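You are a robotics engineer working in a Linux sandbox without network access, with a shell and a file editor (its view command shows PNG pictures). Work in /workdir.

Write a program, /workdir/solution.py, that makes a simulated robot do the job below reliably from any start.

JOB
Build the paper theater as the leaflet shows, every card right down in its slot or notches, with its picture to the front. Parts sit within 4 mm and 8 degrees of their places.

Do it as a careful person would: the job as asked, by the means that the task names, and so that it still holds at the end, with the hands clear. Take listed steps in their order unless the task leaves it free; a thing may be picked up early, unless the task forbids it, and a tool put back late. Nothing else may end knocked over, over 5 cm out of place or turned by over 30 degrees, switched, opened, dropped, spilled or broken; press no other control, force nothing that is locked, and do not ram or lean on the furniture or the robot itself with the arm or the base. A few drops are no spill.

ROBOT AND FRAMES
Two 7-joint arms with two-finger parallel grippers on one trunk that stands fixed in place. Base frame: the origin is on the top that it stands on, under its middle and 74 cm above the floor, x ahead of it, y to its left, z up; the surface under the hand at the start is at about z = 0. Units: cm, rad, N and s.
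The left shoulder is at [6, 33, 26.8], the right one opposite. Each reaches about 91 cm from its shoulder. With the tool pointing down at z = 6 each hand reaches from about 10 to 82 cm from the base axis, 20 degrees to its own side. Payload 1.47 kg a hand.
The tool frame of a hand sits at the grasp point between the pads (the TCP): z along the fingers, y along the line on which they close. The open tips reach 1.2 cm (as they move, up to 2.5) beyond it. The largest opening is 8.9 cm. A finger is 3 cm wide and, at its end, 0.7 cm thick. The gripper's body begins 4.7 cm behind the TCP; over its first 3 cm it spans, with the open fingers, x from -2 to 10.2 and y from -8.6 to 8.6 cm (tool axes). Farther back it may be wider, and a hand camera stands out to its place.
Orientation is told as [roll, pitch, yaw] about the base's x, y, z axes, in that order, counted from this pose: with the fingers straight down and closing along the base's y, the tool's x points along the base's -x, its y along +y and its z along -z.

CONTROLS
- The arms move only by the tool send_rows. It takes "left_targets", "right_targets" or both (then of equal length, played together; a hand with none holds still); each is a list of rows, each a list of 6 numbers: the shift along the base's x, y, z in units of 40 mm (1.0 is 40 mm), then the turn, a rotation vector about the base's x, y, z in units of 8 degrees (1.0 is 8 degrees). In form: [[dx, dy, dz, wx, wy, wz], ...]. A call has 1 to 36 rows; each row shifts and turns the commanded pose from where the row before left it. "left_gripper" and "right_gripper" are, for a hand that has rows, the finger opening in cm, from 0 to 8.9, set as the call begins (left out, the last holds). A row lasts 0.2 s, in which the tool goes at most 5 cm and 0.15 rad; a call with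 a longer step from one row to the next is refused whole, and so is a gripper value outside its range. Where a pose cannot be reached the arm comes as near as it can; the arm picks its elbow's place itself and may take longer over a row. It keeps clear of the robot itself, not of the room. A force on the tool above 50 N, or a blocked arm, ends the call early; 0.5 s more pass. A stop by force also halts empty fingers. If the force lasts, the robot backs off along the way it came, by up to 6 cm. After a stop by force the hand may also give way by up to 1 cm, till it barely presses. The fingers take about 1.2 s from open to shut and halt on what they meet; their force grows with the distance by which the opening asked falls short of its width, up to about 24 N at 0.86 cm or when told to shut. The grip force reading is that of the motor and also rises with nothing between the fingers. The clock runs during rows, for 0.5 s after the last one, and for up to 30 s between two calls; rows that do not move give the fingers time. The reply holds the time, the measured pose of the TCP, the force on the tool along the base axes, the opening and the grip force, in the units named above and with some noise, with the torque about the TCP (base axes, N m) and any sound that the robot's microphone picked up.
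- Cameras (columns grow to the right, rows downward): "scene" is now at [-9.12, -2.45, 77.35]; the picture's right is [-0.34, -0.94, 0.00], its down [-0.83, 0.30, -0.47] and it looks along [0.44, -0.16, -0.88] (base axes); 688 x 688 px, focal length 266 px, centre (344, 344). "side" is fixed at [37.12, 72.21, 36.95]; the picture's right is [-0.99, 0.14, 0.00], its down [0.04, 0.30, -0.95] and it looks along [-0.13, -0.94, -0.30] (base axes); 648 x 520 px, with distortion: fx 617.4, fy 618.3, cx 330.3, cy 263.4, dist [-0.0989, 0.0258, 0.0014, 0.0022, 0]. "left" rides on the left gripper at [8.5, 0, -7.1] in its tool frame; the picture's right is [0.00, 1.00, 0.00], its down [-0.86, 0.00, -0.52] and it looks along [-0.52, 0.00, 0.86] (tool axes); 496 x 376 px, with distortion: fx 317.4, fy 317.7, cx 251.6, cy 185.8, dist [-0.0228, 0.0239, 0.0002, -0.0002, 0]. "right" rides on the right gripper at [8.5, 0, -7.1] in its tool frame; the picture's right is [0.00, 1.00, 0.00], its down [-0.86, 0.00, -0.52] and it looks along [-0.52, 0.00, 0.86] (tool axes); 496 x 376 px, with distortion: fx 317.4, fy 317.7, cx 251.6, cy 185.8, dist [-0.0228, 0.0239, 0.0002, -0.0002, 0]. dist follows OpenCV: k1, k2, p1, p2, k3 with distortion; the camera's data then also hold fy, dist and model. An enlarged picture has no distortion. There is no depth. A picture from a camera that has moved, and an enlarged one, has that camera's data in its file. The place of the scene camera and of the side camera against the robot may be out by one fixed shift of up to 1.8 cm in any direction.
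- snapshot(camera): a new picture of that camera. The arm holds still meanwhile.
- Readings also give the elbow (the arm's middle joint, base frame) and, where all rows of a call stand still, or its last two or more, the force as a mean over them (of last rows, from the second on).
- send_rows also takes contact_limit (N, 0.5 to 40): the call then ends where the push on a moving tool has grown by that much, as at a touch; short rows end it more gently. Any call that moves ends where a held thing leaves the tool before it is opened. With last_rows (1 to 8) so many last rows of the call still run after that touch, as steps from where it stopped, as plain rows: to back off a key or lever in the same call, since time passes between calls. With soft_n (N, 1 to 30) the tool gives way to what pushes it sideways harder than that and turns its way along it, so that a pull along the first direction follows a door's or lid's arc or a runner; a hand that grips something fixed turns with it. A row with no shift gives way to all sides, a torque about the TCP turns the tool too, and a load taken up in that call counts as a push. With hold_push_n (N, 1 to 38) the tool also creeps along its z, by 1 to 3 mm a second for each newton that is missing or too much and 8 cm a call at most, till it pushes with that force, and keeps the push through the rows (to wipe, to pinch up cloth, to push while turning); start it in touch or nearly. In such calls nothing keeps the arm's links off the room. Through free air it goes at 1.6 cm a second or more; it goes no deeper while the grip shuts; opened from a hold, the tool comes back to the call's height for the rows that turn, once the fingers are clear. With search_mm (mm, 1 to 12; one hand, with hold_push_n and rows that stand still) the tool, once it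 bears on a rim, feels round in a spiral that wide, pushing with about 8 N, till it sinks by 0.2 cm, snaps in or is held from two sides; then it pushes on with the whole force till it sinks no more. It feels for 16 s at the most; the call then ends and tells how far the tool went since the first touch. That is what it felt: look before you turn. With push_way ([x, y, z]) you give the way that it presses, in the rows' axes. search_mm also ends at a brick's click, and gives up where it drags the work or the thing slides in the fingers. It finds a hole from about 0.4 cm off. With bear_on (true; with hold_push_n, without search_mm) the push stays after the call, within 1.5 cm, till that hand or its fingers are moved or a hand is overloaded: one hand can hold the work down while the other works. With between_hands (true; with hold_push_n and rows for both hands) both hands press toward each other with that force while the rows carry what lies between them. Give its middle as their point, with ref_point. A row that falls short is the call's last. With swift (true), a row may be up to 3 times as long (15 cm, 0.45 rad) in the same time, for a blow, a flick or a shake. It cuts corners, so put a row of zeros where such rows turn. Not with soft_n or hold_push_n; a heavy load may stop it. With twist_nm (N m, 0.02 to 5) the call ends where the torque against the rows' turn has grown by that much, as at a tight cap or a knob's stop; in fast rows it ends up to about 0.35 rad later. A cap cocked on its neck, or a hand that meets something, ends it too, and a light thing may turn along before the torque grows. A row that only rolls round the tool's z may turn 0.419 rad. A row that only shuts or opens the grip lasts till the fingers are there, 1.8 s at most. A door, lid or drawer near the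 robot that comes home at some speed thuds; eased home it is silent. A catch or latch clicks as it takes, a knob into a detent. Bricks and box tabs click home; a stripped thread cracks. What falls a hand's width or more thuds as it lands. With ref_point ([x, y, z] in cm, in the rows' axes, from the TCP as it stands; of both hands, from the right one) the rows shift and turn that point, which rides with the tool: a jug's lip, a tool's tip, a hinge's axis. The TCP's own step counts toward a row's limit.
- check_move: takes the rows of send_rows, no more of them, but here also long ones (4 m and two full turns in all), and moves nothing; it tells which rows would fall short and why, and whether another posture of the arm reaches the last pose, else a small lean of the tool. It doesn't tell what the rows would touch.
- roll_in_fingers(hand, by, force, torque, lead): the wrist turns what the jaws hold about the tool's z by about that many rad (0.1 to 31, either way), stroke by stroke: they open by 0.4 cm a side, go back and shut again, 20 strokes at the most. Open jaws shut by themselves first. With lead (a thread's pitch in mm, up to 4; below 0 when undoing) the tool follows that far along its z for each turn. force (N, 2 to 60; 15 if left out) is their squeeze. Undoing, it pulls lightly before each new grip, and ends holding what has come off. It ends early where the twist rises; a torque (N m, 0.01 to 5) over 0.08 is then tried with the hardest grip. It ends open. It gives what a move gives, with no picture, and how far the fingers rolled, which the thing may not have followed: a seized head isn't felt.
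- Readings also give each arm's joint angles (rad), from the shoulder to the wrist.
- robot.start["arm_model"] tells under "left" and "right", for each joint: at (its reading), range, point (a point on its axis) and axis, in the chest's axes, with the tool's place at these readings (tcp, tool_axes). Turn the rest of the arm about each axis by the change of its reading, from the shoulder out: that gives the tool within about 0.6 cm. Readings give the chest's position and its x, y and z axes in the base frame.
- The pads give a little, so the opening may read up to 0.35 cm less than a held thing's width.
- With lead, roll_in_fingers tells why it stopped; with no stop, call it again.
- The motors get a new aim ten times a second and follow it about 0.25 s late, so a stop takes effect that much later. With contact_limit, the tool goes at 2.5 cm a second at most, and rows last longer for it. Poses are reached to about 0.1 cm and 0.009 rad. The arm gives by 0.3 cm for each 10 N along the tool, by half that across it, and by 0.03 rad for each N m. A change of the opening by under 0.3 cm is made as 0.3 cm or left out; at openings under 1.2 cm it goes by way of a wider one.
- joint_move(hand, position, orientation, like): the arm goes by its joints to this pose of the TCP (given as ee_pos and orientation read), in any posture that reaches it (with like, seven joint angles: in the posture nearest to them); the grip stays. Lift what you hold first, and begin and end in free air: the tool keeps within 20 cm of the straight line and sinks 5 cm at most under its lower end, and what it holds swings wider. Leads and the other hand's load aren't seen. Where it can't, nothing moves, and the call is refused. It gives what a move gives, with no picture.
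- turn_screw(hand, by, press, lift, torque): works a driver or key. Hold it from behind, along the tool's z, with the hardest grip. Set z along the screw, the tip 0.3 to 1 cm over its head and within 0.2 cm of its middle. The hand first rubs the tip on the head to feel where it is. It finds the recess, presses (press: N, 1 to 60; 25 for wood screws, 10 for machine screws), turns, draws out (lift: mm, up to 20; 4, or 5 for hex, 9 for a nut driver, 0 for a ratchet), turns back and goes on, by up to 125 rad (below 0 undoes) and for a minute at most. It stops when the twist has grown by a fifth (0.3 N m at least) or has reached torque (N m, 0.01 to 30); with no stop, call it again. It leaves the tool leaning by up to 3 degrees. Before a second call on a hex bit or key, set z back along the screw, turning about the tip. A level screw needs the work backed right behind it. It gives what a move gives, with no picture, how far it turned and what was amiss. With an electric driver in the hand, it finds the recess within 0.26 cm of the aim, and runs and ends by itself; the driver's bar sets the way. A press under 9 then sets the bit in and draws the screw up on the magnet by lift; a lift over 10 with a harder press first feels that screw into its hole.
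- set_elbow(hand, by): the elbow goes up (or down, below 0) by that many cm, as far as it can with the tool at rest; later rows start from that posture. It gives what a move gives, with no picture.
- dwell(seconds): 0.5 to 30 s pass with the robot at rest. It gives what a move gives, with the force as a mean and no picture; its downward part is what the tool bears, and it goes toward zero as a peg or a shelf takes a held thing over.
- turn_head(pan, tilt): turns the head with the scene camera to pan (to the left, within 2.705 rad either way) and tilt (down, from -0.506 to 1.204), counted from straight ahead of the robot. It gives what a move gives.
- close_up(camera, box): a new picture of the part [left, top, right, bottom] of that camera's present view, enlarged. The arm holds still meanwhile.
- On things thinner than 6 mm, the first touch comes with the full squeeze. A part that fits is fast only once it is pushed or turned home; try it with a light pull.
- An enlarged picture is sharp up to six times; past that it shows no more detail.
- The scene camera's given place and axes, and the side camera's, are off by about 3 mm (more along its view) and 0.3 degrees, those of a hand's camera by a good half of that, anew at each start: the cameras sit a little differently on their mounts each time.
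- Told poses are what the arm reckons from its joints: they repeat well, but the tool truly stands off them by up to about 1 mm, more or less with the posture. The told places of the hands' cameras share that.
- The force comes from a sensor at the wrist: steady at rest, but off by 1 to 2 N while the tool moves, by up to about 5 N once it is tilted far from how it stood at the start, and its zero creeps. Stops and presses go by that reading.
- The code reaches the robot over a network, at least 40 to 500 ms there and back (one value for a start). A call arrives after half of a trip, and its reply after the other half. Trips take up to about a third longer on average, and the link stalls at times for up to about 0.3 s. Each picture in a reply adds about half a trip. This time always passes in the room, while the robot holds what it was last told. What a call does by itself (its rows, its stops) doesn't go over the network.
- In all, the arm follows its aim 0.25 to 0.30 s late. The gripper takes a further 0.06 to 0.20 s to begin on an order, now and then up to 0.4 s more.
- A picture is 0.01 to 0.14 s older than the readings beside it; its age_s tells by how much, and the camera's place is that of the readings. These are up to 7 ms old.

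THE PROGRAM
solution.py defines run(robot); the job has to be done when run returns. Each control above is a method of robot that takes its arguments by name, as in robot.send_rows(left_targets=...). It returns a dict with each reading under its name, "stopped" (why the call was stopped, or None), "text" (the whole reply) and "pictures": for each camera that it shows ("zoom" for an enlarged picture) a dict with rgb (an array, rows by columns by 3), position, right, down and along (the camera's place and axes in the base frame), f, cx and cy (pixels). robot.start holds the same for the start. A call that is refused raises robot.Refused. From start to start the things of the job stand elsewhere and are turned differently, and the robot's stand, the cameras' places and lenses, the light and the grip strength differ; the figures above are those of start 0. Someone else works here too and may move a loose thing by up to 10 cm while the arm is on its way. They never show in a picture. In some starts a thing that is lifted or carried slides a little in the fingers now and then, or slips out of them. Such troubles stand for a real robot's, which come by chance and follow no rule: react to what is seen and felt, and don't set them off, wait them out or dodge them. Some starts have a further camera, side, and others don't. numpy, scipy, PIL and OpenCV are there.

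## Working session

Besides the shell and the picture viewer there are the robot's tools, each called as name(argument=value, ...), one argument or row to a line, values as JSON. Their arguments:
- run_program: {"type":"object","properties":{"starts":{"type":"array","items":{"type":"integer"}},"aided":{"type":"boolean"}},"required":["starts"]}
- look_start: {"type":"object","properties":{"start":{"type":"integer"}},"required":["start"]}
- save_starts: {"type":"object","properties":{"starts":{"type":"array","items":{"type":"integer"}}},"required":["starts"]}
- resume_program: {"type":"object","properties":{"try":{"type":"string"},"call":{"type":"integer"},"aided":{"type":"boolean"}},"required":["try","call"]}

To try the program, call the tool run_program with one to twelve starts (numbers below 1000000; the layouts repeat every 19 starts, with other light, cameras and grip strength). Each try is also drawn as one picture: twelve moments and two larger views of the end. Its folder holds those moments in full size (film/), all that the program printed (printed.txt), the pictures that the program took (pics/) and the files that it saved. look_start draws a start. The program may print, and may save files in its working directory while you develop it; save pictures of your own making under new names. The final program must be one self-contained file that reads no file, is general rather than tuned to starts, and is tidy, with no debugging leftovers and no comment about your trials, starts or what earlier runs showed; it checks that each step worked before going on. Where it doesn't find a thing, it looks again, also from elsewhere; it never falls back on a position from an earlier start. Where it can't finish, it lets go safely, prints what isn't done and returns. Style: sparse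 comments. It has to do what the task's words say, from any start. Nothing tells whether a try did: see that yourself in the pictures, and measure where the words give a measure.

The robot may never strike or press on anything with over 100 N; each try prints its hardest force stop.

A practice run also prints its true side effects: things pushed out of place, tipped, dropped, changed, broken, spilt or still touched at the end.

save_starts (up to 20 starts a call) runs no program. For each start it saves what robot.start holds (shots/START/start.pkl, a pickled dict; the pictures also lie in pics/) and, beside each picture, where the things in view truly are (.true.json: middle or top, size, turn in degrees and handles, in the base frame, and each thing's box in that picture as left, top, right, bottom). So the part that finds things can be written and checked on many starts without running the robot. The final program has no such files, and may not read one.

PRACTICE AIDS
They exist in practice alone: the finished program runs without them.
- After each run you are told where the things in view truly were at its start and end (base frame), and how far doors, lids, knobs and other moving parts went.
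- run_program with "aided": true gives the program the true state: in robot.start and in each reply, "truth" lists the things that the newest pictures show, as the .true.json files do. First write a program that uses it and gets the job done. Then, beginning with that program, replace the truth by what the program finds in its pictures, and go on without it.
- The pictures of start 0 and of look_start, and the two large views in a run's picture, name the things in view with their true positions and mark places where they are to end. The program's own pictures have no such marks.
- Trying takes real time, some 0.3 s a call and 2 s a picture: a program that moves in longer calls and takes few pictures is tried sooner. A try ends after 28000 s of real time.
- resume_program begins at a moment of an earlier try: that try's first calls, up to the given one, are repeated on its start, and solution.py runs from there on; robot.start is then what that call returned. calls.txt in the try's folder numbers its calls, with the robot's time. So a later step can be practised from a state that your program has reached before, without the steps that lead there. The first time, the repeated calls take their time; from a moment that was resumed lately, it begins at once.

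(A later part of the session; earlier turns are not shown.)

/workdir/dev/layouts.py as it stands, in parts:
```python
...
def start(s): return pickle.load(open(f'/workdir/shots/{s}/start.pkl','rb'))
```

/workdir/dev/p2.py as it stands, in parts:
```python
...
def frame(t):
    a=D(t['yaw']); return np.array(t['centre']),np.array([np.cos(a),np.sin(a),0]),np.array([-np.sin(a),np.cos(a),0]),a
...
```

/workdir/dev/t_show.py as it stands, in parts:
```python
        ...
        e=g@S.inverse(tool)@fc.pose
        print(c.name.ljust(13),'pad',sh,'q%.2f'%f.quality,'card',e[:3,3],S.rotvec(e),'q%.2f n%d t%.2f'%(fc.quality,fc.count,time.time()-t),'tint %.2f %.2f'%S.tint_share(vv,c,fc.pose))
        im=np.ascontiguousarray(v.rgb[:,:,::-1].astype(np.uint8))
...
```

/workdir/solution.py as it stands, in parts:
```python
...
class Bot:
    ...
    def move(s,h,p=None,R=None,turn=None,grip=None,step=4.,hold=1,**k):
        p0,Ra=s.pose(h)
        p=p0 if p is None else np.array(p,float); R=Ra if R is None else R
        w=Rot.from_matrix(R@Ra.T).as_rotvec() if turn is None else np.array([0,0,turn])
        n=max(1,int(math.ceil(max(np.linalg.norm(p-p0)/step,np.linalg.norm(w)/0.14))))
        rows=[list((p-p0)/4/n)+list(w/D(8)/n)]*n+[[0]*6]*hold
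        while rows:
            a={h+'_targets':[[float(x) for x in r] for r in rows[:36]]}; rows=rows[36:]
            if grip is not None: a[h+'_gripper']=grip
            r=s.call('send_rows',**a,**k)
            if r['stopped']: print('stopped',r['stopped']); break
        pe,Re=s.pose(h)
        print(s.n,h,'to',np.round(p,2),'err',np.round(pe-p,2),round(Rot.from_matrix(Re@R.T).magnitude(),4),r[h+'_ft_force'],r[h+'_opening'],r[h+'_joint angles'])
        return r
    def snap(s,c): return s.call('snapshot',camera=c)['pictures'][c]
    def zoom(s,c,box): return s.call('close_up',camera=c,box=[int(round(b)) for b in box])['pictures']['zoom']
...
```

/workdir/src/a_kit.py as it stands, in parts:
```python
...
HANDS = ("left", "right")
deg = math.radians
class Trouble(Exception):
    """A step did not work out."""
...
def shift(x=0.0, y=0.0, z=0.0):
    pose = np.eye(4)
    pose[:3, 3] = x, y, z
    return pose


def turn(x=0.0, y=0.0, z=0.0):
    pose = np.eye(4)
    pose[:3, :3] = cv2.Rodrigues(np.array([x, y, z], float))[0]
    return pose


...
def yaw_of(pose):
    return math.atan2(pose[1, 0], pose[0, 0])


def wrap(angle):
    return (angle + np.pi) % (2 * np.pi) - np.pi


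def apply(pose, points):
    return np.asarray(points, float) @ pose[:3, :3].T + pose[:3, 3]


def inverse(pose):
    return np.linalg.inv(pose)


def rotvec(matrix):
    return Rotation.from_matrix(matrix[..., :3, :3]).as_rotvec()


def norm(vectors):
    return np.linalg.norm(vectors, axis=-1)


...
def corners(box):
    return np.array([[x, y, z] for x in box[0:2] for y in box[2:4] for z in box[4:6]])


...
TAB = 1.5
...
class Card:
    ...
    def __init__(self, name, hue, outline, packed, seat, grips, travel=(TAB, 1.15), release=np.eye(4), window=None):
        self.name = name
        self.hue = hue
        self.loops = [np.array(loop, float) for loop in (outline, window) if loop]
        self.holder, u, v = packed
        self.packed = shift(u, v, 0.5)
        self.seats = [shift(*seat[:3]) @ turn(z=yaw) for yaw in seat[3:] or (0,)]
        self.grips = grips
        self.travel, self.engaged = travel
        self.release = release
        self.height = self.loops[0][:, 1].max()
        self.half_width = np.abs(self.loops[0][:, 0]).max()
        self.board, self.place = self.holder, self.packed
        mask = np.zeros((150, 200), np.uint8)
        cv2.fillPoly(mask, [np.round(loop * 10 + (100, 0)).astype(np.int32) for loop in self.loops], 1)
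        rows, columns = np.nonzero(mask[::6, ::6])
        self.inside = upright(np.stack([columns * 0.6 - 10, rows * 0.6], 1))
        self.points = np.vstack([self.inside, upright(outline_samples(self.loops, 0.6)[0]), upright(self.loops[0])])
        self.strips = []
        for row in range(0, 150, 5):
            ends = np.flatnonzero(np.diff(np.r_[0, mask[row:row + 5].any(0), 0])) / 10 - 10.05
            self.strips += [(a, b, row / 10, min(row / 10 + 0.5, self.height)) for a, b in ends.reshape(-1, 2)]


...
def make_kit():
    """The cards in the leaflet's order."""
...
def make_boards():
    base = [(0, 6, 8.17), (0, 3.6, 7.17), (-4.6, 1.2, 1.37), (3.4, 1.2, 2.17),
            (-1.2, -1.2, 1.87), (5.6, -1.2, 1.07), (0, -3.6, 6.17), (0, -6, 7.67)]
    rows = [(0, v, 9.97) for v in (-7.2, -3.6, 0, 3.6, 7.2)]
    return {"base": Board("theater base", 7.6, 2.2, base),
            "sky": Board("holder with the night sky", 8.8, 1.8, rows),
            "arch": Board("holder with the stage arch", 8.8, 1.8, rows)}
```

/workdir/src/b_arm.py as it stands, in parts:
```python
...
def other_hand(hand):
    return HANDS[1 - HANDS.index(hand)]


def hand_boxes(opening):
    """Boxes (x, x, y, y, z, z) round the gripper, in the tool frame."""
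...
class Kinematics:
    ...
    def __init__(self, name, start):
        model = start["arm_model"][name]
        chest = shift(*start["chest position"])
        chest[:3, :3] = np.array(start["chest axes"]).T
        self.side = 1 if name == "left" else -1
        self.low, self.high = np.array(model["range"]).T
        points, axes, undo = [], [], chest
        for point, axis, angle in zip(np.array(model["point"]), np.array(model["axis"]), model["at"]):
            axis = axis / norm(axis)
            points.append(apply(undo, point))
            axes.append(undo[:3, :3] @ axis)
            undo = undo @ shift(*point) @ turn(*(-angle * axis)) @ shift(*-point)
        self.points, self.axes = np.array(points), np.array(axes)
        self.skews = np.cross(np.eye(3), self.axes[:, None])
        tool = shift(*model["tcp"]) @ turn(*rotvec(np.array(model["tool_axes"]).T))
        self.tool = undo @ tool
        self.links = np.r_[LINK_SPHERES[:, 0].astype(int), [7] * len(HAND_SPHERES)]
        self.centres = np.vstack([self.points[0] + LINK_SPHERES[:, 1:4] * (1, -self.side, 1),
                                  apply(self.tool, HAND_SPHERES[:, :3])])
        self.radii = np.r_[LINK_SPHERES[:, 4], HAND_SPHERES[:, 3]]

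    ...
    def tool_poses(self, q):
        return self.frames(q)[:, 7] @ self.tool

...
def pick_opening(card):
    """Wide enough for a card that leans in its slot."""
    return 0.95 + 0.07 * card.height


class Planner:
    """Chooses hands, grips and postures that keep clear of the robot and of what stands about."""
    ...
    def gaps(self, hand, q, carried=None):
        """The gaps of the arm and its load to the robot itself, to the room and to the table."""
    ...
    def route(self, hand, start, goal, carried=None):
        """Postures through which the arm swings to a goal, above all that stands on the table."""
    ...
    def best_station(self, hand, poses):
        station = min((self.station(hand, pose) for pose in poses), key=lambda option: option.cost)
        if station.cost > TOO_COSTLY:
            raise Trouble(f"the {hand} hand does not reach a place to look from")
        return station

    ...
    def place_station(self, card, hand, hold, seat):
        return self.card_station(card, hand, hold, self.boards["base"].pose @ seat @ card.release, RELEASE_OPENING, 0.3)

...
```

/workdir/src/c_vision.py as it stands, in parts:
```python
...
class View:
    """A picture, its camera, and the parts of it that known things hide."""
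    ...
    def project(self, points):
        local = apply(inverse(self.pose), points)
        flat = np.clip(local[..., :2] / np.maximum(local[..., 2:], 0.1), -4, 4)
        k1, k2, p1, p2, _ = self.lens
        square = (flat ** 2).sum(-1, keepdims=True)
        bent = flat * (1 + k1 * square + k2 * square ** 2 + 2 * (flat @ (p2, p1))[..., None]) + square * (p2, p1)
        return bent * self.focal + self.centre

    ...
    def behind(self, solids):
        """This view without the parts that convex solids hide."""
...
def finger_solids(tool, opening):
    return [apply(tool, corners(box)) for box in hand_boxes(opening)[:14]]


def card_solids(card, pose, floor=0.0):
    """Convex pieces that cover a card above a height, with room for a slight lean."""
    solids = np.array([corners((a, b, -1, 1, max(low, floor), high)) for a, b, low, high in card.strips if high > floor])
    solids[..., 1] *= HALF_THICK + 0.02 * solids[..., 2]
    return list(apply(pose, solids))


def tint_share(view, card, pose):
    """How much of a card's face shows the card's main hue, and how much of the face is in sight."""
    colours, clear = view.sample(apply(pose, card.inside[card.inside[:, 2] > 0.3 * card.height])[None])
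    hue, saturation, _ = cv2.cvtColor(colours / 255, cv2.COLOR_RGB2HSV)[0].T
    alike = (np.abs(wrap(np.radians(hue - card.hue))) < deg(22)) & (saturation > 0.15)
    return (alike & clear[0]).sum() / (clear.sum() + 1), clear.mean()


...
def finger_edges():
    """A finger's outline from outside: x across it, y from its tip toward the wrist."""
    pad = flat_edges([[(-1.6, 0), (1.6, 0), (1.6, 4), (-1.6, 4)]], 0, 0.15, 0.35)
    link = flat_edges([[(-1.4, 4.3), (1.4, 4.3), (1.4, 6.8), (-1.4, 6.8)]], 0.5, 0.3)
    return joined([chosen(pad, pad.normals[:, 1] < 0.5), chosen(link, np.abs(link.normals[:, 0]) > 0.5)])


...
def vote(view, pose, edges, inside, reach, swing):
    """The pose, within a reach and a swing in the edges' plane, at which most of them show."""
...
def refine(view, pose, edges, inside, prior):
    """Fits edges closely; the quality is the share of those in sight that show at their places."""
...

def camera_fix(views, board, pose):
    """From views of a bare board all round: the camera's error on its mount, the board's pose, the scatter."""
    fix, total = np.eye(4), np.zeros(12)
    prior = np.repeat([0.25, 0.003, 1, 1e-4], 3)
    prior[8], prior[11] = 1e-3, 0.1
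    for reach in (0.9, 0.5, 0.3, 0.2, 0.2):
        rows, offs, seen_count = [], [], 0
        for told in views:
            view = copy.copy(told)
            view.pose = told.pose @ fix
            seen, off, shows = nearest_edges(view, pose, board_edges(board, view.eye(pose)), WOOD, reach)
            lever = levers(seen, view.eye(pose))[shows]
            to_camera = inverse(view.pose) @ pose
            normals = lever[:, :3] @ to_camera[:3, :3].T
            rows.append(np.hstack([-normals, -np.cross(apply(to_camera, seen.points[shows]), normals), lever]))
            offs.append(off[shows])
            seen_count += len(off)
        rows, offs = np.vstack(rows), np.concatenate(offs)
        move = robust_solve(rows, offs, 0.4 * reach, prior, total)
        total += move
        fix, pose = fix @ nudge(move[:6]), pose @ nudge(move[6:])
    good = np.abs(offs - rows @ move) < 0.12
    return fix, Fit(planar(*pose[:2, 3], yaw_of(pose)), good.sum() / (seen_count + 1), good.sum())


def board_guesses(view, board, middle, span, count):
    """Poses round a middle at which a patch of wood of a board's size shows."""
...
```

```bash
cd /workdir && cat > src/d_rig.py <<'EOF'


# ---------------------------------------------------------------- the robot's controls

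class Rig:
    """The robot's controls and readings in terms of poses."""

    def __init__(self, robot):
        self.robot = robot
        self.state = dict(robot.start)
        self.head = View(robot.start["pictures"]["scene"])

    def call(self, control, **arguments):
        try:
            reply = getattr(self.robot, control)(**arguments)
        except self.robot.Refused as refusal:
            raise Trouble(f"{control} was refused: {refusal}") from refusal
        self.state.update(reply)
        return reply

    def tool(self, hand):
        pose = shift(*self.state[f"{hand}_ee_pos"])
        pose[:3, :3] = Rotation.from_euler("xyz", self.state[f"{hand}_orientation"]).as_matrix()
        return pose @ TOOL_DOWN

    def joints(self, hand):
        return np.array(self.state[f"{hand}_joint angles"])

    def opening(self, hand):
        return self.state[f"{hand}_opening"]

    def rows(self, hand, rows, opening=None, limit=None):
        """Sends rows; tells whether all of them were played."""
        for first in range(0, len(rows), 36):
            arguments = {f"{hand}_targets": np.asarray(rows[first:first + 36], float).tolist()}
            if opening is not None:
                arguments[f"{hand}_gripper"] = opening
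            if limit is not None:
                arguments["contact_limit"] = limit
            if self.call("send_rows", **arguments)["stopped"]:
                return False
        return True

    def line(self, hand, pose, pace=2.5, limit=None, rest=0):
        """Goes straight to a pose, so many cm a row; tells whether it got there unhindered."""
        now = self.tool(hand)
        way, twist = pose[:3, 3] - now[:3, 3], rotvec(pose @ inverse(now))
        count = max(1, math.ceil(norm(way) / pace), math.ceil(norm(twist) / min(0.12, 0.06 * pace)))
        return self.rows(hand, [np.r_[way / 4, twist / deg(8)] / count] * count + [np.zeros(6)] * rest, limit=limit)

    def rise(self, hand, by, pace=2.5, limit=None):
        return self.line(hand, shift(z=by) @ self.tool(hand), pace, limit)

    def fingers(self, hand, opening):
        self.rows(hand, [np.zeros(6)] * 3, opening)

    def swing(self, hand, pose, posture):
        """Goes by the joints; tells whether it got there unhindered."""
        angles = Rotation.from_matrix((pose @ TOOL_DOWN)[:3, :3]).as_euler("xyz")
        return not self.call("joint_move", hand=hand, position=pose[:3, 3].tolist(), orientation=angles.tolist(),
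                             like=posture.tolist())["stopped"]

    def snapshot(self, camera):
        return View(self.call("snapshot", camera=camera)["pictures"][camera])

    def face_the_table(self):
        self.call("turn_head", pan=0.0, tilt=1.0)
        self.head = self.snapshot("scene")

    def close_up(self, points):
        """An enlarged scene picture that takes in some points."""
        pixels = self.head.project(points)
        size = np.array(self.head.rgb.shape[1::-1])
        half = np.clip(np.ptp(pixels, axis=0).max() / 2, size.min() / 12, size.min() / 2)
        middle = np.clip((pixels.min(0) + pixels.max(0)) / 2, half, size - half)
        box = np.round(np.r_[middle - half, middle + half]).astype(int).tolist()
        return View(self.call("close_up", camera="scene", box=box)["pictures"]["zoom"])
EOF
cat > src/e_job.py <<'EOF'


# ---------------------------------------------------------------- the job

WIDE_OPEN = 8.8
SHOW_AT = (38, 0, 42)
TABLE = ((30, -5), (24, 58))


class Moved(Trouble):
    """A board is not where it was."""


class Missed(Trouble):
    """A card did not go into its slot or notches."""


class Builder:
    def __init__(self, robot):
        self.rig = Rig(robot)
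        self.boards, self.cards = make_boards(), make_kit()
        self.planner = Planner(robot.start, self.boards, self.cards)
        self.mount_error = {hand: np.eye(4) for hand in HANDS}
        self.head_error = {hand: np.zeros(3) for hand in HANDS}
        self.shows = {}
        self.hand, self.card, self.hold = None, None, None

    # ------------------------------------------------------------ getting about

    def load(self, hand):
        """Points of the card that a hand carries, in its tool frame."""
        if self.card is not None and hand == self.hand:
            return apply(self.hold, self.card.points[::5])
        return None

    def clear_upward(self, hand):
        """Lifts a hand, and what it holds, above the cards."""
        lowest = self.planner.gaps(hand, self.rig.joints(hand)[None], self.load(hand))[2][0]
        if lowest < CRUISE - 2:
            self.rig.rise(hand, CRUISE - lowest)

    def travel(self, hand, posture):
        if np.abs(self.rig.joints(hand) - posture).max() < 0.03:
            return
        self.clear_upward(hand)
        for q in self.planner.route(hand, self.rig.joints(hand), posture, self.load(hand)):
            if not self.rig.swing(hand, self.planner.arms[hand].tool_poses(q[None])[0], q):
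                raise Trouble(f"the {hand} arm was stopped on its way")

    def park(self, *hands):
        for hand in hands:
            if np.abs(self.rig.joints(hand) - PARKED).max() > 0.3:
                self.travel(hand, PARKED)

    def go(self, hand, station):
        self.park(other_hand(hand))
        self.travel(hand, station.posture)

    def descend(self, hand, pose):
        """Goes down to a pose in what should be free air."""
        for _ in range(2):
            if self.rig.line(hand, pose, 0.5, 5, rest=1):
                return
            self.rig.rise(hand, 0.5)
        raise Trouble("the hand met something on its way down")

    # ------------------------------------------------------------ finding the boards

    def cards_on(self, board):
        return [(card, card.place) for card in self.cards if self.boards.get(card.board) is board]

    def own_view(self, hand):
        """A hand camera's picture, without what the fingers and their card hide."""
        view, tool = self.rig.snapshot(hand), self.rig.tool(hand)
        view.pose = view.pose @ self.mount_error[hand]
        solids = finger_solids(tool, self.rig.opening(hand))
        if self.load(hand) is not None:
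            solids += card_solids(self.card, tool @ self.hold)
        return view.behind(solids)

    def search(self, view, board):
        """Looks for a board in a picture: anywhere at first, later round its last place."""
        last, cards = board.pose, self.cards_on(board)
        fits = []
        for guess in board_guesses(view, board, *(TABLE if last is None else (last[:2, 3], (13, 13))), 3):
            for pose in (guess, guess @ turn(z=np.pi)):
                if last is not None and abs(wrap(yaw_of(pose) - yaw_of(last))) > 1.2:
                    continue
                fit = fit_board(view, board, pose, cards, 2)
                if fit.quality > 0.65 and fit.count > 70 and (last is not None or self.is_known_by_its_cards(view, fit, cards)):
                    fits.append(fit)
        if fits:
            board.pose = max(fits, key=lambda fit: fit.quality + fit.count / 500).pose
        return bool(fits)

    @staticmethod
    def is_known_by_its_cards(view, fit, cards):
        if not cards:
            return fit.quality > 0.8
        card, local = max(cards, key=lambda item: item[0].height)
        share, in_sight = tint_share(view, card, fit.pose @ local)
        return share > 0.45 and in_sight > 0.7

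    def lookouts(self, near):
        """Pictures of the table, from the head and then from the hands."""
        for x, y in near:
            yield self.rig.close_up(corners((x - 24, x + 24, y - 30, y + 30, 0, 2)))
        for x, y in near:
            for hand in sorted(HANDS, key=lambda hand: -y * self.planner.arms[hand].side):
                poses = [shift(x, y, 36) @ turn(z=yaw) @ shift(-12) @ TOOL_DOWN for yaw in np.radians([0, 60, -60, 180])]
                try:
                    self.go(hand, self.planner.best_station(hand, poses))
                except Trouble:
                    continue
                if self.load(hand) is None:
                    self.rig.fingers(hand, WIDE_OPEN)
                yield self.own_view(hand)

    def find(self, *boards):
        self.park(*HANDS)
        near = [board.pose[:2, 3] for board in boards if board.pose is not None]
        missing = list(boards)
        for view in self.lookouts(near or [(30, -5), (30, 25), (28, -38)]):
            missing = [board for board in missing if not self.search(view, board)]
            if not missing:
                return
        raise Trouble(f"the {missing[0].name} was not found")

    def look(self, hand, board, reaches=(0, 1.5)):
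        """Takes a board's pose anew from the hand above it."""
        view = self.own_view(hand)
        for reach in reaches:
            fit = fit_board(view, board, board.pose, self.cards_on(board), reach)
            if fit.quality > 0.7 and fit.count > 25:
                board.pose = fit.pose
                return
        self.clear_upward(hand)
        if not self.search(self.own_view(hand), board):
            self.find(board)
        raise Moved(f"the {board.name} keeps moving")

    # ------------------------------------------------------------ the cameras' errors

    def calibrate_mount(self, hand):
        """Turns the hand above the bare base, which shows how its camera truly sits."""
        base = self.boards["base"]
        x, y = base.pose[:2, 3]
        poses = [shift(max(x, 20), y, 22) @ turn(z=yaw) @ TOOL_DOWN for yaw in np.radians([0, 90, 180, 270])]
        posture = self.planner.best_station(hand, poses).posture
        self.park(other_hand(hand))
        self.rig.fingers(hand, WIDE_OPEN)
        views = []
        for roll in (-2.3, -0.77, 0.77, 2.3):
            self.travel(hand, np.r_[posture[:6], roll])
            self.rig.rows(hand, [np.zeros(6)])
            views.append(self.own_view(hand))
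        for view in views[::-1]:
            fits = [fit_board(view, base, base.pose @ turn(z=yaw), [], 3) for yaw in (0, np.pi)]
            error, fit = camera_fix(views, base, max(fits, key=lambda fit: fit.quality).pose)
            if fit.quality > 0.8:
                self.mount_error[hand], base.pose = self.mount_error[hand] @ error, fit.pose
                return
        if not self.search(views[-1], base):
            self.find(base)
        raise Moved(f"the {base.name} keeps moving")

    def calibrate_head(self, hand):
        """Shows a bare finger to the head camera, which tells how far off that camera's place is."""
        sight = self.rig.head.pose[:3, 3] - SHOW_AT
        facing_head = shift(*SHOW_AT) @ turn(y=math.atan2(sight[2], -sight[0]))
        self.shows[hand] = [self.planner.station(hand, facing_head @ turn(z=yaw) @ TOOL_DOWN)
                            for yaw in (np.pi / 2, -np.pi / 2)]
        self.go(hand, min(self.shows[hand], key=lambda station: station.cost))
        self.rig.fingers(hand, 0.3)
        tool = self.rig.tool(hand)
        view = self.rig.close_up(apply(tool, corners((-5, 5, 0, 0, -7, 6))))
        side = math.copysign(1, view.eye(tool)[1])
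        told = tool @ shift(0, 0.87 * side, TIP) @ turn(x=-np.pi / 2) @ turn(y=0 if side > 0 else np.pi)
        seen, edges = told, finger_edges()
        for reach in (2.6, 0.6):
            seen = vote(view, seen, edges, DARK, reach, 0.005)
        fit = refine(view, seen, edges, DARK, (1, 1, 0.01, 1e-4, 1e-4, 0.003))
        if fit.quality < 0.6:
            raise Trouble("the head camera does not make out the finger")
        self.head_error[hand] = told[:3, 3] - fit.pose[:3, 3]

    # ------------------------------------------------------------ one card

    def check_grip(self):
        if not 0.12 < self.rig.opening(self.hand) < 0.55:
            self.card = None
            raise Trouble("the card is not in the fingers")

    def pick(self, card, plan):
        hand, board = plan.hand, self.boards[card.board]
        self.go(hand, plan.pick)
        self.rig.fingers(hand, pick_opening(card))
        planned = board.pose
        self.look(hand, board)
        if norm((board.pose - planned)[:2, 3]) > 3:
            raise Moved(f"the {board.name} keeps moving")
        fingers_in = card.height - apply(inverse(plan.hold), corners(hand_boxes(0)[0]))[:, 2].min()
        self.descend(hand, board.pose @ card.place @ shift(z=fingers_in + 1) @ inverse(plan.hold))
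        self.look(hand, board)
        self.descend(hand, board.pose @ card.place @ shift(z=fingers_in + 0.4) @ inverse(plan.hold))
        self.descend(hand, board.pose @ card.place @ inverse(plan.hold))
        self.rig.fingers(hand, 0)
        self.hand, self.card, self.hold = hand, card, plan.hold
        self.check_grip()
        self.rig.rise(hand, 2, 0.4)
        card.board = None
        self.rig.rise(hand, CRUISE - 2.5)
        self.check_grip()

    def show(self, toward):
        """Holds the card up to the head camera to see how it sits in the fingers."""
        hand, card = self.hand, self.card
        now = self.rig.joints(hand)
        self.go(hand, min(self.shows[hand], key=lambda show: 99 if show.posture is None else
                          show.cost + norm(show.posture - now) + norm(show.posture - toward)))
        self.rig.rows(hand, [np.zeros(6)])
        self.check_grip()
        tool = self.rig.tool(hand)
        around = corners((-card.half_width - 3, card.half_width + 3, 0, 0, -3.5, card.height + 2))
        view = self.rig.close_up(apply(tool @ self.hold, around) - self.head_error[hand])
        view.pose = shift(*self.head_error[hand]) @ view.pose
        view = view.behind(finger_solids(tool, 0.3))
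        fit = None
        for guess, reach, swing in [(np.eye(4), 0.7, 0.08)] + [(shift(z=down) @ turn(y=angle), 1.6, 0.2)
                                                              for down in (0, 1.2) for angle in (0, 0.3, -0.3)]:
            option = fit_card(view, card, tool @ guess @ self.hold, reach, swing, depth=1)
            fit = option if fit is None or option.quality > fit.quality else fit
            if fit.quality > 0.93:
                break
        if fit.quality < 0.7:
            raise Trouble("the head camera does not make out the card in the fingers")
        eye, hold = view.eye(tool), inverse(tool) @ fit.pose
        along_sight = -hold[1, 3] * eye / eye[1]
        self.head_error[hand] += tool[:3, :3] @ along_sight
        self.hold = shift(*along_sight) @ hold

    def tool_for(self, pose):
        return pose @ inverse(self.hold)

    def height_above(self, pose):
        """How far the held card is above a pose."""
        return (inverse(pose) @ self.rig.tool(self.hand) @ self.hold)[2, 3]

    def feed_in(self, goal, travel, engaged, tries):
        """Lowers the card until it engages; where it lands on a rim, lifts it and tries a little aside."""
        hand = self.hand
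        for aside in tries:
            aim = goal @ shift(*aside)
            for height in (travel + 0.6, travel + 0.25):
                self.rig.line(hand, self.tool_for(shift(z=height) @ aim), 0.25, 4)
            self.rig.line(hand, self.tool_for(shift(z=max(engaged - 0.2, 0)) @ aim), 0.12, 4)
            self.check_grip()
            above = self.height_above(goal)
            if above < engaged:
                return
            self.rig.rise(hand, max(travel + 0.9 - above, 0.5), 0.5)
        raise Missed("the card does not go in")

    def place(self, seat):
        hand, card, base = self.hand, self.card, self.boards["base"]
        station = self.planner.place_station(card, hand, self.hold, seat)
        if station.cost > TOO_COSTLY:
            raise Trouble("the hand does not reach the card's place")
        self.go(hand, station)
        self.check_grip()
        self.rig.rows(hand, [np.zeros(6)])
        planned = base.pose
        self.look(hand, base)
        if norm((base.pose - planned)[:2, 3]) > 3:
            raise Moved(f"the {base.name} keeps moving")
        early = card.release[2, 3]
        travel, engaged = card.travel - early, max(card.engaged - early, 0.15)
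        self.descend(hand, self.tool_for(base.pose @ seat @ shift(z=travel + 1.2) @ card.release))
        self.look(hand, base)
        goal = base.pose @ seat @ card.release
        self.feed_in(goal, travel, engaged, card.tries)
        if not early:
            self.rig.line(hand, self.tool_for(shift(z=-0.3) @ goal), 0.12, card.push)
        above = self.height_above(base.pose @ seat)
        self.rig.fingers(hand, RELEASE_OPENING)
        card.board, card.place, self.card = "base", seat, None
        self.rig.rise(hand, 3, 0.6)
        self.clear_upward(hand)
        return above

    def transfer(self, card):
        for _ in range(4):
            plan = self.planner.plan(card)
            try:
                self.pick(card, plan)
                break
            except Moved:
                continue
        for _ in range(4):
            self.show(plan.place.posture)
            try:
                return self.place(plan.seat)
            except (Moved, Missed):
                continue
        raise Trouble("the card does not go in")

    def prepare(self):
        self.park(*HANDS)
        self.rig.face_the_table()
        self.find(*self.boards.values())
        for hand in HANDS:
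            for _ in range(3):
                try:
                    self.calibrate_mount(hand)
                    break
                except Moved:
                    continue
            self.calibrate_head(hand)

    def build(self):
        self.prepare()
        for card in self.cards:
            self.transfer(card)
        self.park(*HANDS)


def run(robot):
    Builder(robot).build()
EOF
python3 - <<'EOF'
p='/workdir/src/a_kit.py'; s=open(p).read()
s=s.replace("        self.release = release\n","""        self.release = release
        self.push = 8 if grips[0].lean == 0 else 3.5
        self.tries = ([(0, 0), (0, 0.15), (0, -0.15)] if self.travel == TAB else
                      [(0, 0), (0.25, 0), (-0.25, 0), (0, 0.25), (0, -0.25)])
""")
open(p,'w').write(s)
EOF
cat > dev/wrap.py <<'EOF'


# ======== development wrapper (not part of the final program)
import pickle, traceback, time, base64
np.set_printoptions(precision=3, suppress=True, linewidth=220)
DEV = dict(cards=None, resume=None, extra=None)
class Proxy:
    def __init__(s, robot):
        s._r = robot; s.start = robot.start; s.Refused = robot.Refused; s.log = []; s.t = 0; s.truth = {}; s.n = 0; s.npic = 0
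    def __getattr__(s, name):
        def f(**k):
            s.n += 1
            try: r = getattr(s._r, name)(**k)
            except s.Refused as e:
                print('   REFUSED', name, k, e); s.log.append((s.n, name, k, {'refused': str(e)})); raise
            s.t = r.get('t', s.t)
            s.npic += len(r.get('pictures') or {})
            slim = {a: b for a, b in r.items() if a != 'pictures'}
            slim['pictures'] = {c: {a: b for a, b in p.items() if a != 'rgb'} for c, p in (r.get('pictures') or {}).items()}
            s.log.append((s.n, name, k, slim))
            if r.get('stopped') and 'as much as was asked' not in r['stopped']: print('   STOP #%d' % s.n, name, r['stopped'][:200])
            for key in r:
                if 'sound' in key or 'hear' in key: print('   SOUND #%d' % s.n, key, r[key])
            return r
        return f
def fp(p): return '(%.2f %.2f %.2f°)' % (p[0, 3], p[1, 3], math.degrees(yaw_of(p)))
def wrap_method(cls, name, after):
    orig = getattr(cls, name)
    def f(self, *a, **k):
        try: r = orig(self, *a, **k)
        except Exception as e:
            print('   ! #%d %s: %s %s' % (PX.n, name, type(e).__name__, e)); raise
        if after: after(self, r, *a, **k)
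        return r
    setattr(cls, name, f)
_fit_board, _fit_card, _camera_fix = fit_board, fit_card, camera_fix
LAST = {}; FITS = []
def fit_board(view, board, pose, cards, reach):
    r = _fit_board(view, board, pose, cards, reach); LAST['b'] = (r, inverse(pose) @ r.pose, reach)
    FITS.append(('board', PX.npic, [k for k, b in BD.boards.items() if b is board][0], view.pose, pose, [(c.name, l) for c, l in cards], reach, tuple(r), np.packbits(view.clear))); return r
def fit_card(view, card, pose, *a, **k):
    r = _fit_card(view, card, pose, *a, **k); LAST['c'] = r
    FITS.append(('card', PX.npic, card.name, view.pose, pose, a, k, tuple(r), np.packbits(view.clear))); return r
def camera_fix(*a):
    r = _camera_fix(*a); print('  camera_fix', r[0][:3, 3], rotvec(r[0]) * 1000, fp(r[1].pose), 'q%.2f n%d' % r[1][1:]); return r
def _look(self, r, hand, board, *a, **k):
    f, d, reach = LAST['b']; print('  #%d look %s q%.2f n%d reach %g d%s' % (PX.n, fp(board.pose), f.quality, f.count, reach, fp(d)))
def _show(self, r, *a):
    d = inverse(LAST['hold']) @ self.hold; print('  #%d show q%.2f d' % (PX.n, LAST['c'].quality), d[[0, 2], 3], '%.2f°' % math.degrees(rotvec(d)[1]), 'head', self.head_error[self.hand])
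def _plan(self, p, card, *a):
    LAST['hold'] = p.hold; t = inverse(p.hold)
    print('== %s #%d t%.0f %s cost %.1f lean %.0f u %.1f' % (card.name, PX.n, PX.t, p.hand, p.cost, math.degrees(math.atan2(-t[0, 2], -t[2, 2])), t[0, 3]))
    STATES[PX.n] = snapshot_state(BD)
STATES = {}
def snapshot_state(b):
    return pickle.dumps(dict(boards={k: v.pose for k, v in b.boards.items()}, cards=[(c.board, c.place) for c in b.cards], mount=b.mount_error, head=b.head_error,
        shows={h: [tuple(s) for s in v] for h, v in b.shows.items()}, headview={k: (v if k not in ('rgb', 'clear') else None) for k, v in b.rig.head.__dict__.items()}))
def restore_state(b, blob):
    d = pickle.loads(base64.b64decode(blob))
    for k, v in d['boards'].items(): b.boards[k].pose = v
    for c, (bo, pl) in zip(b.cards, d['cards']): c.board, c.place = bo, pl
    b.mount_error, b.head_error = d['mount'], d['head']; b.shows = {h: [Station(*s) for s in v] for h, v in d['shows'].items()}
    b.rig.head.__dict__.update({k: v for k, v in d['headview'].items() if v is not None})
_line = Rig.line
def line(self, hand, pose, pace=2.5, limit=None, rest=0):
    r = _line(self, hand, pose, pace, limit, rest)
    if pace < 0.3 or not r:
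        hold = BD.hold if BD.card is not None else np.eye(4)
        e = inverse(pose @ hold) @ self.tool(hand) @ hold
        print('    #%d line %s z%.2f err' % (PX.n, 'ok  ' if r else 'STOP', (self.tool(hand) @ hold)[2, 3]), np.round(e[:3, 3], 2), np.round(rotvec(e) * 1000), 'F', self.state[hand + '_ft_force'], self.opening(hand))
    return r
Rig.line = line
_swing = Rig.swing
def swing(self, hand, pose, posture):
    r = _swing(self, hand, pose, posture); d = self.joints(hand) - posture
    if np.abs(d).max() > 0.15: print('    #%d swing posture off' % PX.n, d)
    return r
Rig.swing = swing
wrap_method(Builder, 'look', _look); wrap_method(Builder, 'show', _show); wrap_method(Planner, 'plan', _plan)
wrap_method(Builder, 'search', lambda s, r, v, b: r and print('  #%d found' % PX.n, b.name, fp(b.pose)))
wrap_method(Builder, 'calibrate_head', lambda s, r, h: print('  head', h, s.head_error[h]))
wrap_method(Planner, 'route', lambda s, r, *a: len(r) > 1 and print('    detour'))
for _n in ('pick', 'place', 'calibrate_mount', 'find'): wrap_method(Builder, _n, None)
_init = Builder.__init__
def init(self, robot):
    global BD
    _init(self, robot); BD = self
    if DEV['resume']:
        restore_state(self, DEV['resume']); self.prepare = lambda: None
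Builder.__init__ = init
_transfer = Builder.transfer
def transfer(self, card):
    if card.board == 'base' or (DEV['cards'] is not None and self.cards.index(card) not in DEV['cards']): return
    r = _transfer(self, card); print('  -> %s t%.0f' % (r, PX.t))
    if DEV['extra']: DEV['extra'](self, card)
    return r
Builder.transfer = transfer
_run = run
def run(robot):
    global PX
    PX = Proxy(robot)
    if DEV['resume'] and 'arm_model' not in robot.start: PX.start = {**pickle.loads(base64.b64decode(DEV['start'])), **{k: v for k, v in robot.start.items() if k != 'pictures'}}
    if DEV['resume']: PX.start = dict(PX.start); PX.start['pictures'] = {'scene': dict(rgb=np.zeros((688, 688, 3), np.uint8), right=[1,0,0], down=[0,1,0], along=[0,0,1], position=[0,0,0], f=1, cx=1, cy=1)}
    t0 = time.process_time()
    try: _run(PX)
    except Exception: traceback.print_exc(file=__import__('sys').stdout)
    finally:
        print('END t%.0f calls %d pics %d cpu %.0f' % (PX.t, PX.n, PX.npic, time.process_time() - t0))
        pickle.dump(dict(log=PX.log, states=STATES, fits=FITS, start={k: v for k, v in PX.start.items() if k != 'pictures'}), open('log.pkl', 'wb'))
EOF
cat > dev/mk.py <<'EOF'
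#!/usr/bin/env python3
# mk.py [final] [cards=0,1] [resume=run:call] [extra=file]
import sys,glob,pickle,base64
code=''.join(open(f).read() for f in sorted(glob.glob('/workdir/src/*.py')))
a=dict(x.split('=') if '=' in x else (x,1) for x in sys.argv[1:])
if 'final' not in a:
    code+=open('/workdir/dev/wrap.py').read()
    if 'cards' in a: code+="DEV['cards']=[%s]\n"%a['cards']
    if 'resume' in a:
        run,call=a['resume'].split(':'); d=pickle.load(open(glob.glob(f'/workdir/runs/{run}*/log.pkl')[0],'rb'))
        code+="DEV['resume']=%r\nDEV['start']=%r\n"%(base64.b64encode(d['states'][int(call)]),base64.b64encode(pickle.dumps({k:d['start'][k] for k in ('arm_model',)})))
    if 'extra' in a: code+=open(a['extra']).read()
compile(code,'solution.py','exec'); open('/workdir/solution.py','w').write(code); print(len(code.splitlines()),'lines')
EOF
cat > dev/x_pics.py <<'EOF'
def _extra(b, card):
    p = b.boards['base'].pose
    b.rig.close_up(apply(p, corners((-12, 12, -10, 10, 0, 17))))
DEV['extra'] = _extra
EOF
python3 dev/mk.py extra=dev/x_pics.py
```

```text
1317 lines
```

run_program(
  starts=[11],
  aided=true,
)

```text
start 11: the program ran to its end; ended at 568 s after 297 calls; force stops 0; side effects: theater arch is still touched; picture: runs/006_start11/film.png
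truly, at the start (base frame, cm): theater base middle [36.0, -1.4, 1.1], turned -96.0 degrees; night sky card middle [47.0, -31.3, 7.5], turned -98.0 degrees; hill card middle [44.5, 25.1, 4.3], turned -74.0 degrees; pine tree card middle [38.9, -35.4, 5.2], turned -98.0 degrees; cottage card middle [38.7, 19.3, 4.4], turned -74.0 degrees; hedgehog card middle [40.2, -26.0, 3.2], turned -98.0 degrees; toadstool card middle [36.2, 27.9, 3.6], turned -74.0 degrees; fence card middle [32.4, -29.3, 2.4], turned -98.0 degrees; stage arch middle [48.2, 26.2, 7.5], turned -74.0 degrees; notched rail middle [34.1, 22.1, 2.2], turned -74.0 degrees; notched rail middle [36.0, -29.8, 2.2], turned -98.0 degrees; moon hanger middle [43.1, -30.8, 4.0], turned -98.0 degrees; cloud hanger middle [41.1, 24.1, 3.3], turned -74.0 degrees; leaflet middle [64.6, -1.6, 13.3], turned -89.0 degrees; card holder middle [39.6, -30.3, 0.9], turned -98.0 degrees; card holder middle [41.1, 24.1, 0.9], turned -74.0 degrees
truly, at the end (base frame, cm): theater base middle [35.9, -1.4, 1.1], turned -96.0 degrees; night sky card middle [41.8, -2.0, 7.7], turned -96.0 degrees; hill card middle [39.5, -1.7, 4.5], turned -96.0 degrees; pine tree card middle [37.5, 3.1, 5.3], turned -96.0 degrees; cottage card middle [36.7, -5.0, 4.6], turned -96.0 degrees; hedgehog card middle [34.8, 0.0, 3.4], turned -96.0 degrees; toadstool card middle [34.1, -6.8, 3.8], turned -95.0 degrees; fence card middle [32.3, -1.1, 2.6], turned -96.0 degrees; stage arch middle [15.2, 60.7, 36.3], turned -108.0 degrees; notched rail middle [34.2, 22.1, 2.2], turned -74.0 degrees; notched rail middle [36.0, -29.8, 2.2], turned -98.0 degrees; moon hanger middle [43.1, -30.8, 4.0], turned -98.0 degrees; cloud hanger middle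 [41.1, 24.1, 3.3], turned -74.0 degrees; heart page middle [13.8, -75.3, 1.5], turned -88.0 degrees
5190081487648222 t432
== fence #223 t432 right cost 0.2 lean 0 u -0.0
  #227 look (39.58 -30.28 -97.83°) q0.83 n190 reach 0 d(-0.20 -0.02 -0.03°)
  #229 look (39.56 -30.38 -97.68°) q1.00 n111 reach 0 d(0.11 -0.00 0.15°)
  #237 show q0.94 d [-0.059  0.057] -0.30° head [ 0.118 -0.008 -0.667]
  #240 look (35.86 -1.40 -95.62°) q1.00 n88 reach 0 d(0.01 0.06 -0.40°)
  #242 look (35.84 -1.46 -95.55°) q1.00 n57 reach 0 d(0.06 -0.01 0.07°)
    #243 line ok   z2.85 err [-0.03 -0.07  0.05] [-2. -0. -4.] F [-0.4, 0.5, -0.2] 0.28
    #244 line ok   z2.45 err [-0.02  0.04 -0.  ] [ 7. -0. -2.] F [-0.8, 0.5, -0.2] 0.28
    #245 line ok   z1.63 err [-0.01  0.07 -0.02] [-2. -1. -2.] F [-0.8, 0.5, -0.1] 0.28
    #246 line ok   z0.77 err [-0.03  0.03  0.37] [ 2. -1.  1.] F [-0.3, -0.9, 6.9] 0.32
  -> 0.06727104173247689 t488
== stage arch #250 t488 left cost 0.0 lean 0 u -0.0
  #254 look (41.05 24.18 -73.90°) q0.88 n159 reach 0 d(-0.08 0.00 -0.04°)
  #256 look (41.05 24.08 -73.94°) q0.87 n137 reach 0 d(0.10 -0.03 -0.04°)
  #264 show q0.99 d [0.078 0.04 ] -0.21° head [ 0.111  0.013 -0.685]
  #270 found theater base (36.08 -1.54 -95.39°)
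   ! #270 look: Moved the theater base keeps moving
   ! #270 place: Moved the theater base keeps moving
  #273 show q0.99 d [0.054 0.038] -0.25° head [ 0.081  0.013 -0.662]
  #279 found theater base (36.03 -1.54 -95.26°)
   ! #279 look: Moved the theater base keeps moving
   ! #279 place: Moved the theater base keeps moving
  #282 show q0.98 d [0.102 0.036] -0.20° head [ 0.097  0.013 -0.673]
  #288 found theater base (36.04 -1.55 -95.23°)
   ! #288 look: Moved the theater base keeps moving
   ! #288 place: Moved the theater base keeps moving
  #291 show q0.99 d [0.095 0.047] -0.22° head [ 0.12   0.013 -0.691]
  #297 found theater base (36.05 -1.55 -95.18°)
   ! #297 look: Moved the theater base keeps moving
   ! #297 place: Moved the theater base keeps moving
Traceback (most recent call last):
  File "solution.py", line 1309, in run
    try: _run(PX)
         ~~~~^^^^
  File "solution.py", line 1204, in run
    Builder(robot).build()
    ~~~~~~~~~~~~~~~~~~~~^^
  File "solution.py", line 1199, in build
    self.transfer(card)
    ~~~~~~~~~~~~~^^^^^^
  File "solution.py", line 1298, in transfer
    r = _transfer(self, card); print('  -> %s t%.0f' % (r, PX.t))
  File "solution.py", line 1181, in transfer
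    raise Trouble("the card does not go in")
<run_path>.Trouble: the card does not go in
END t568 calls 297 pics 76 cpu 11
```

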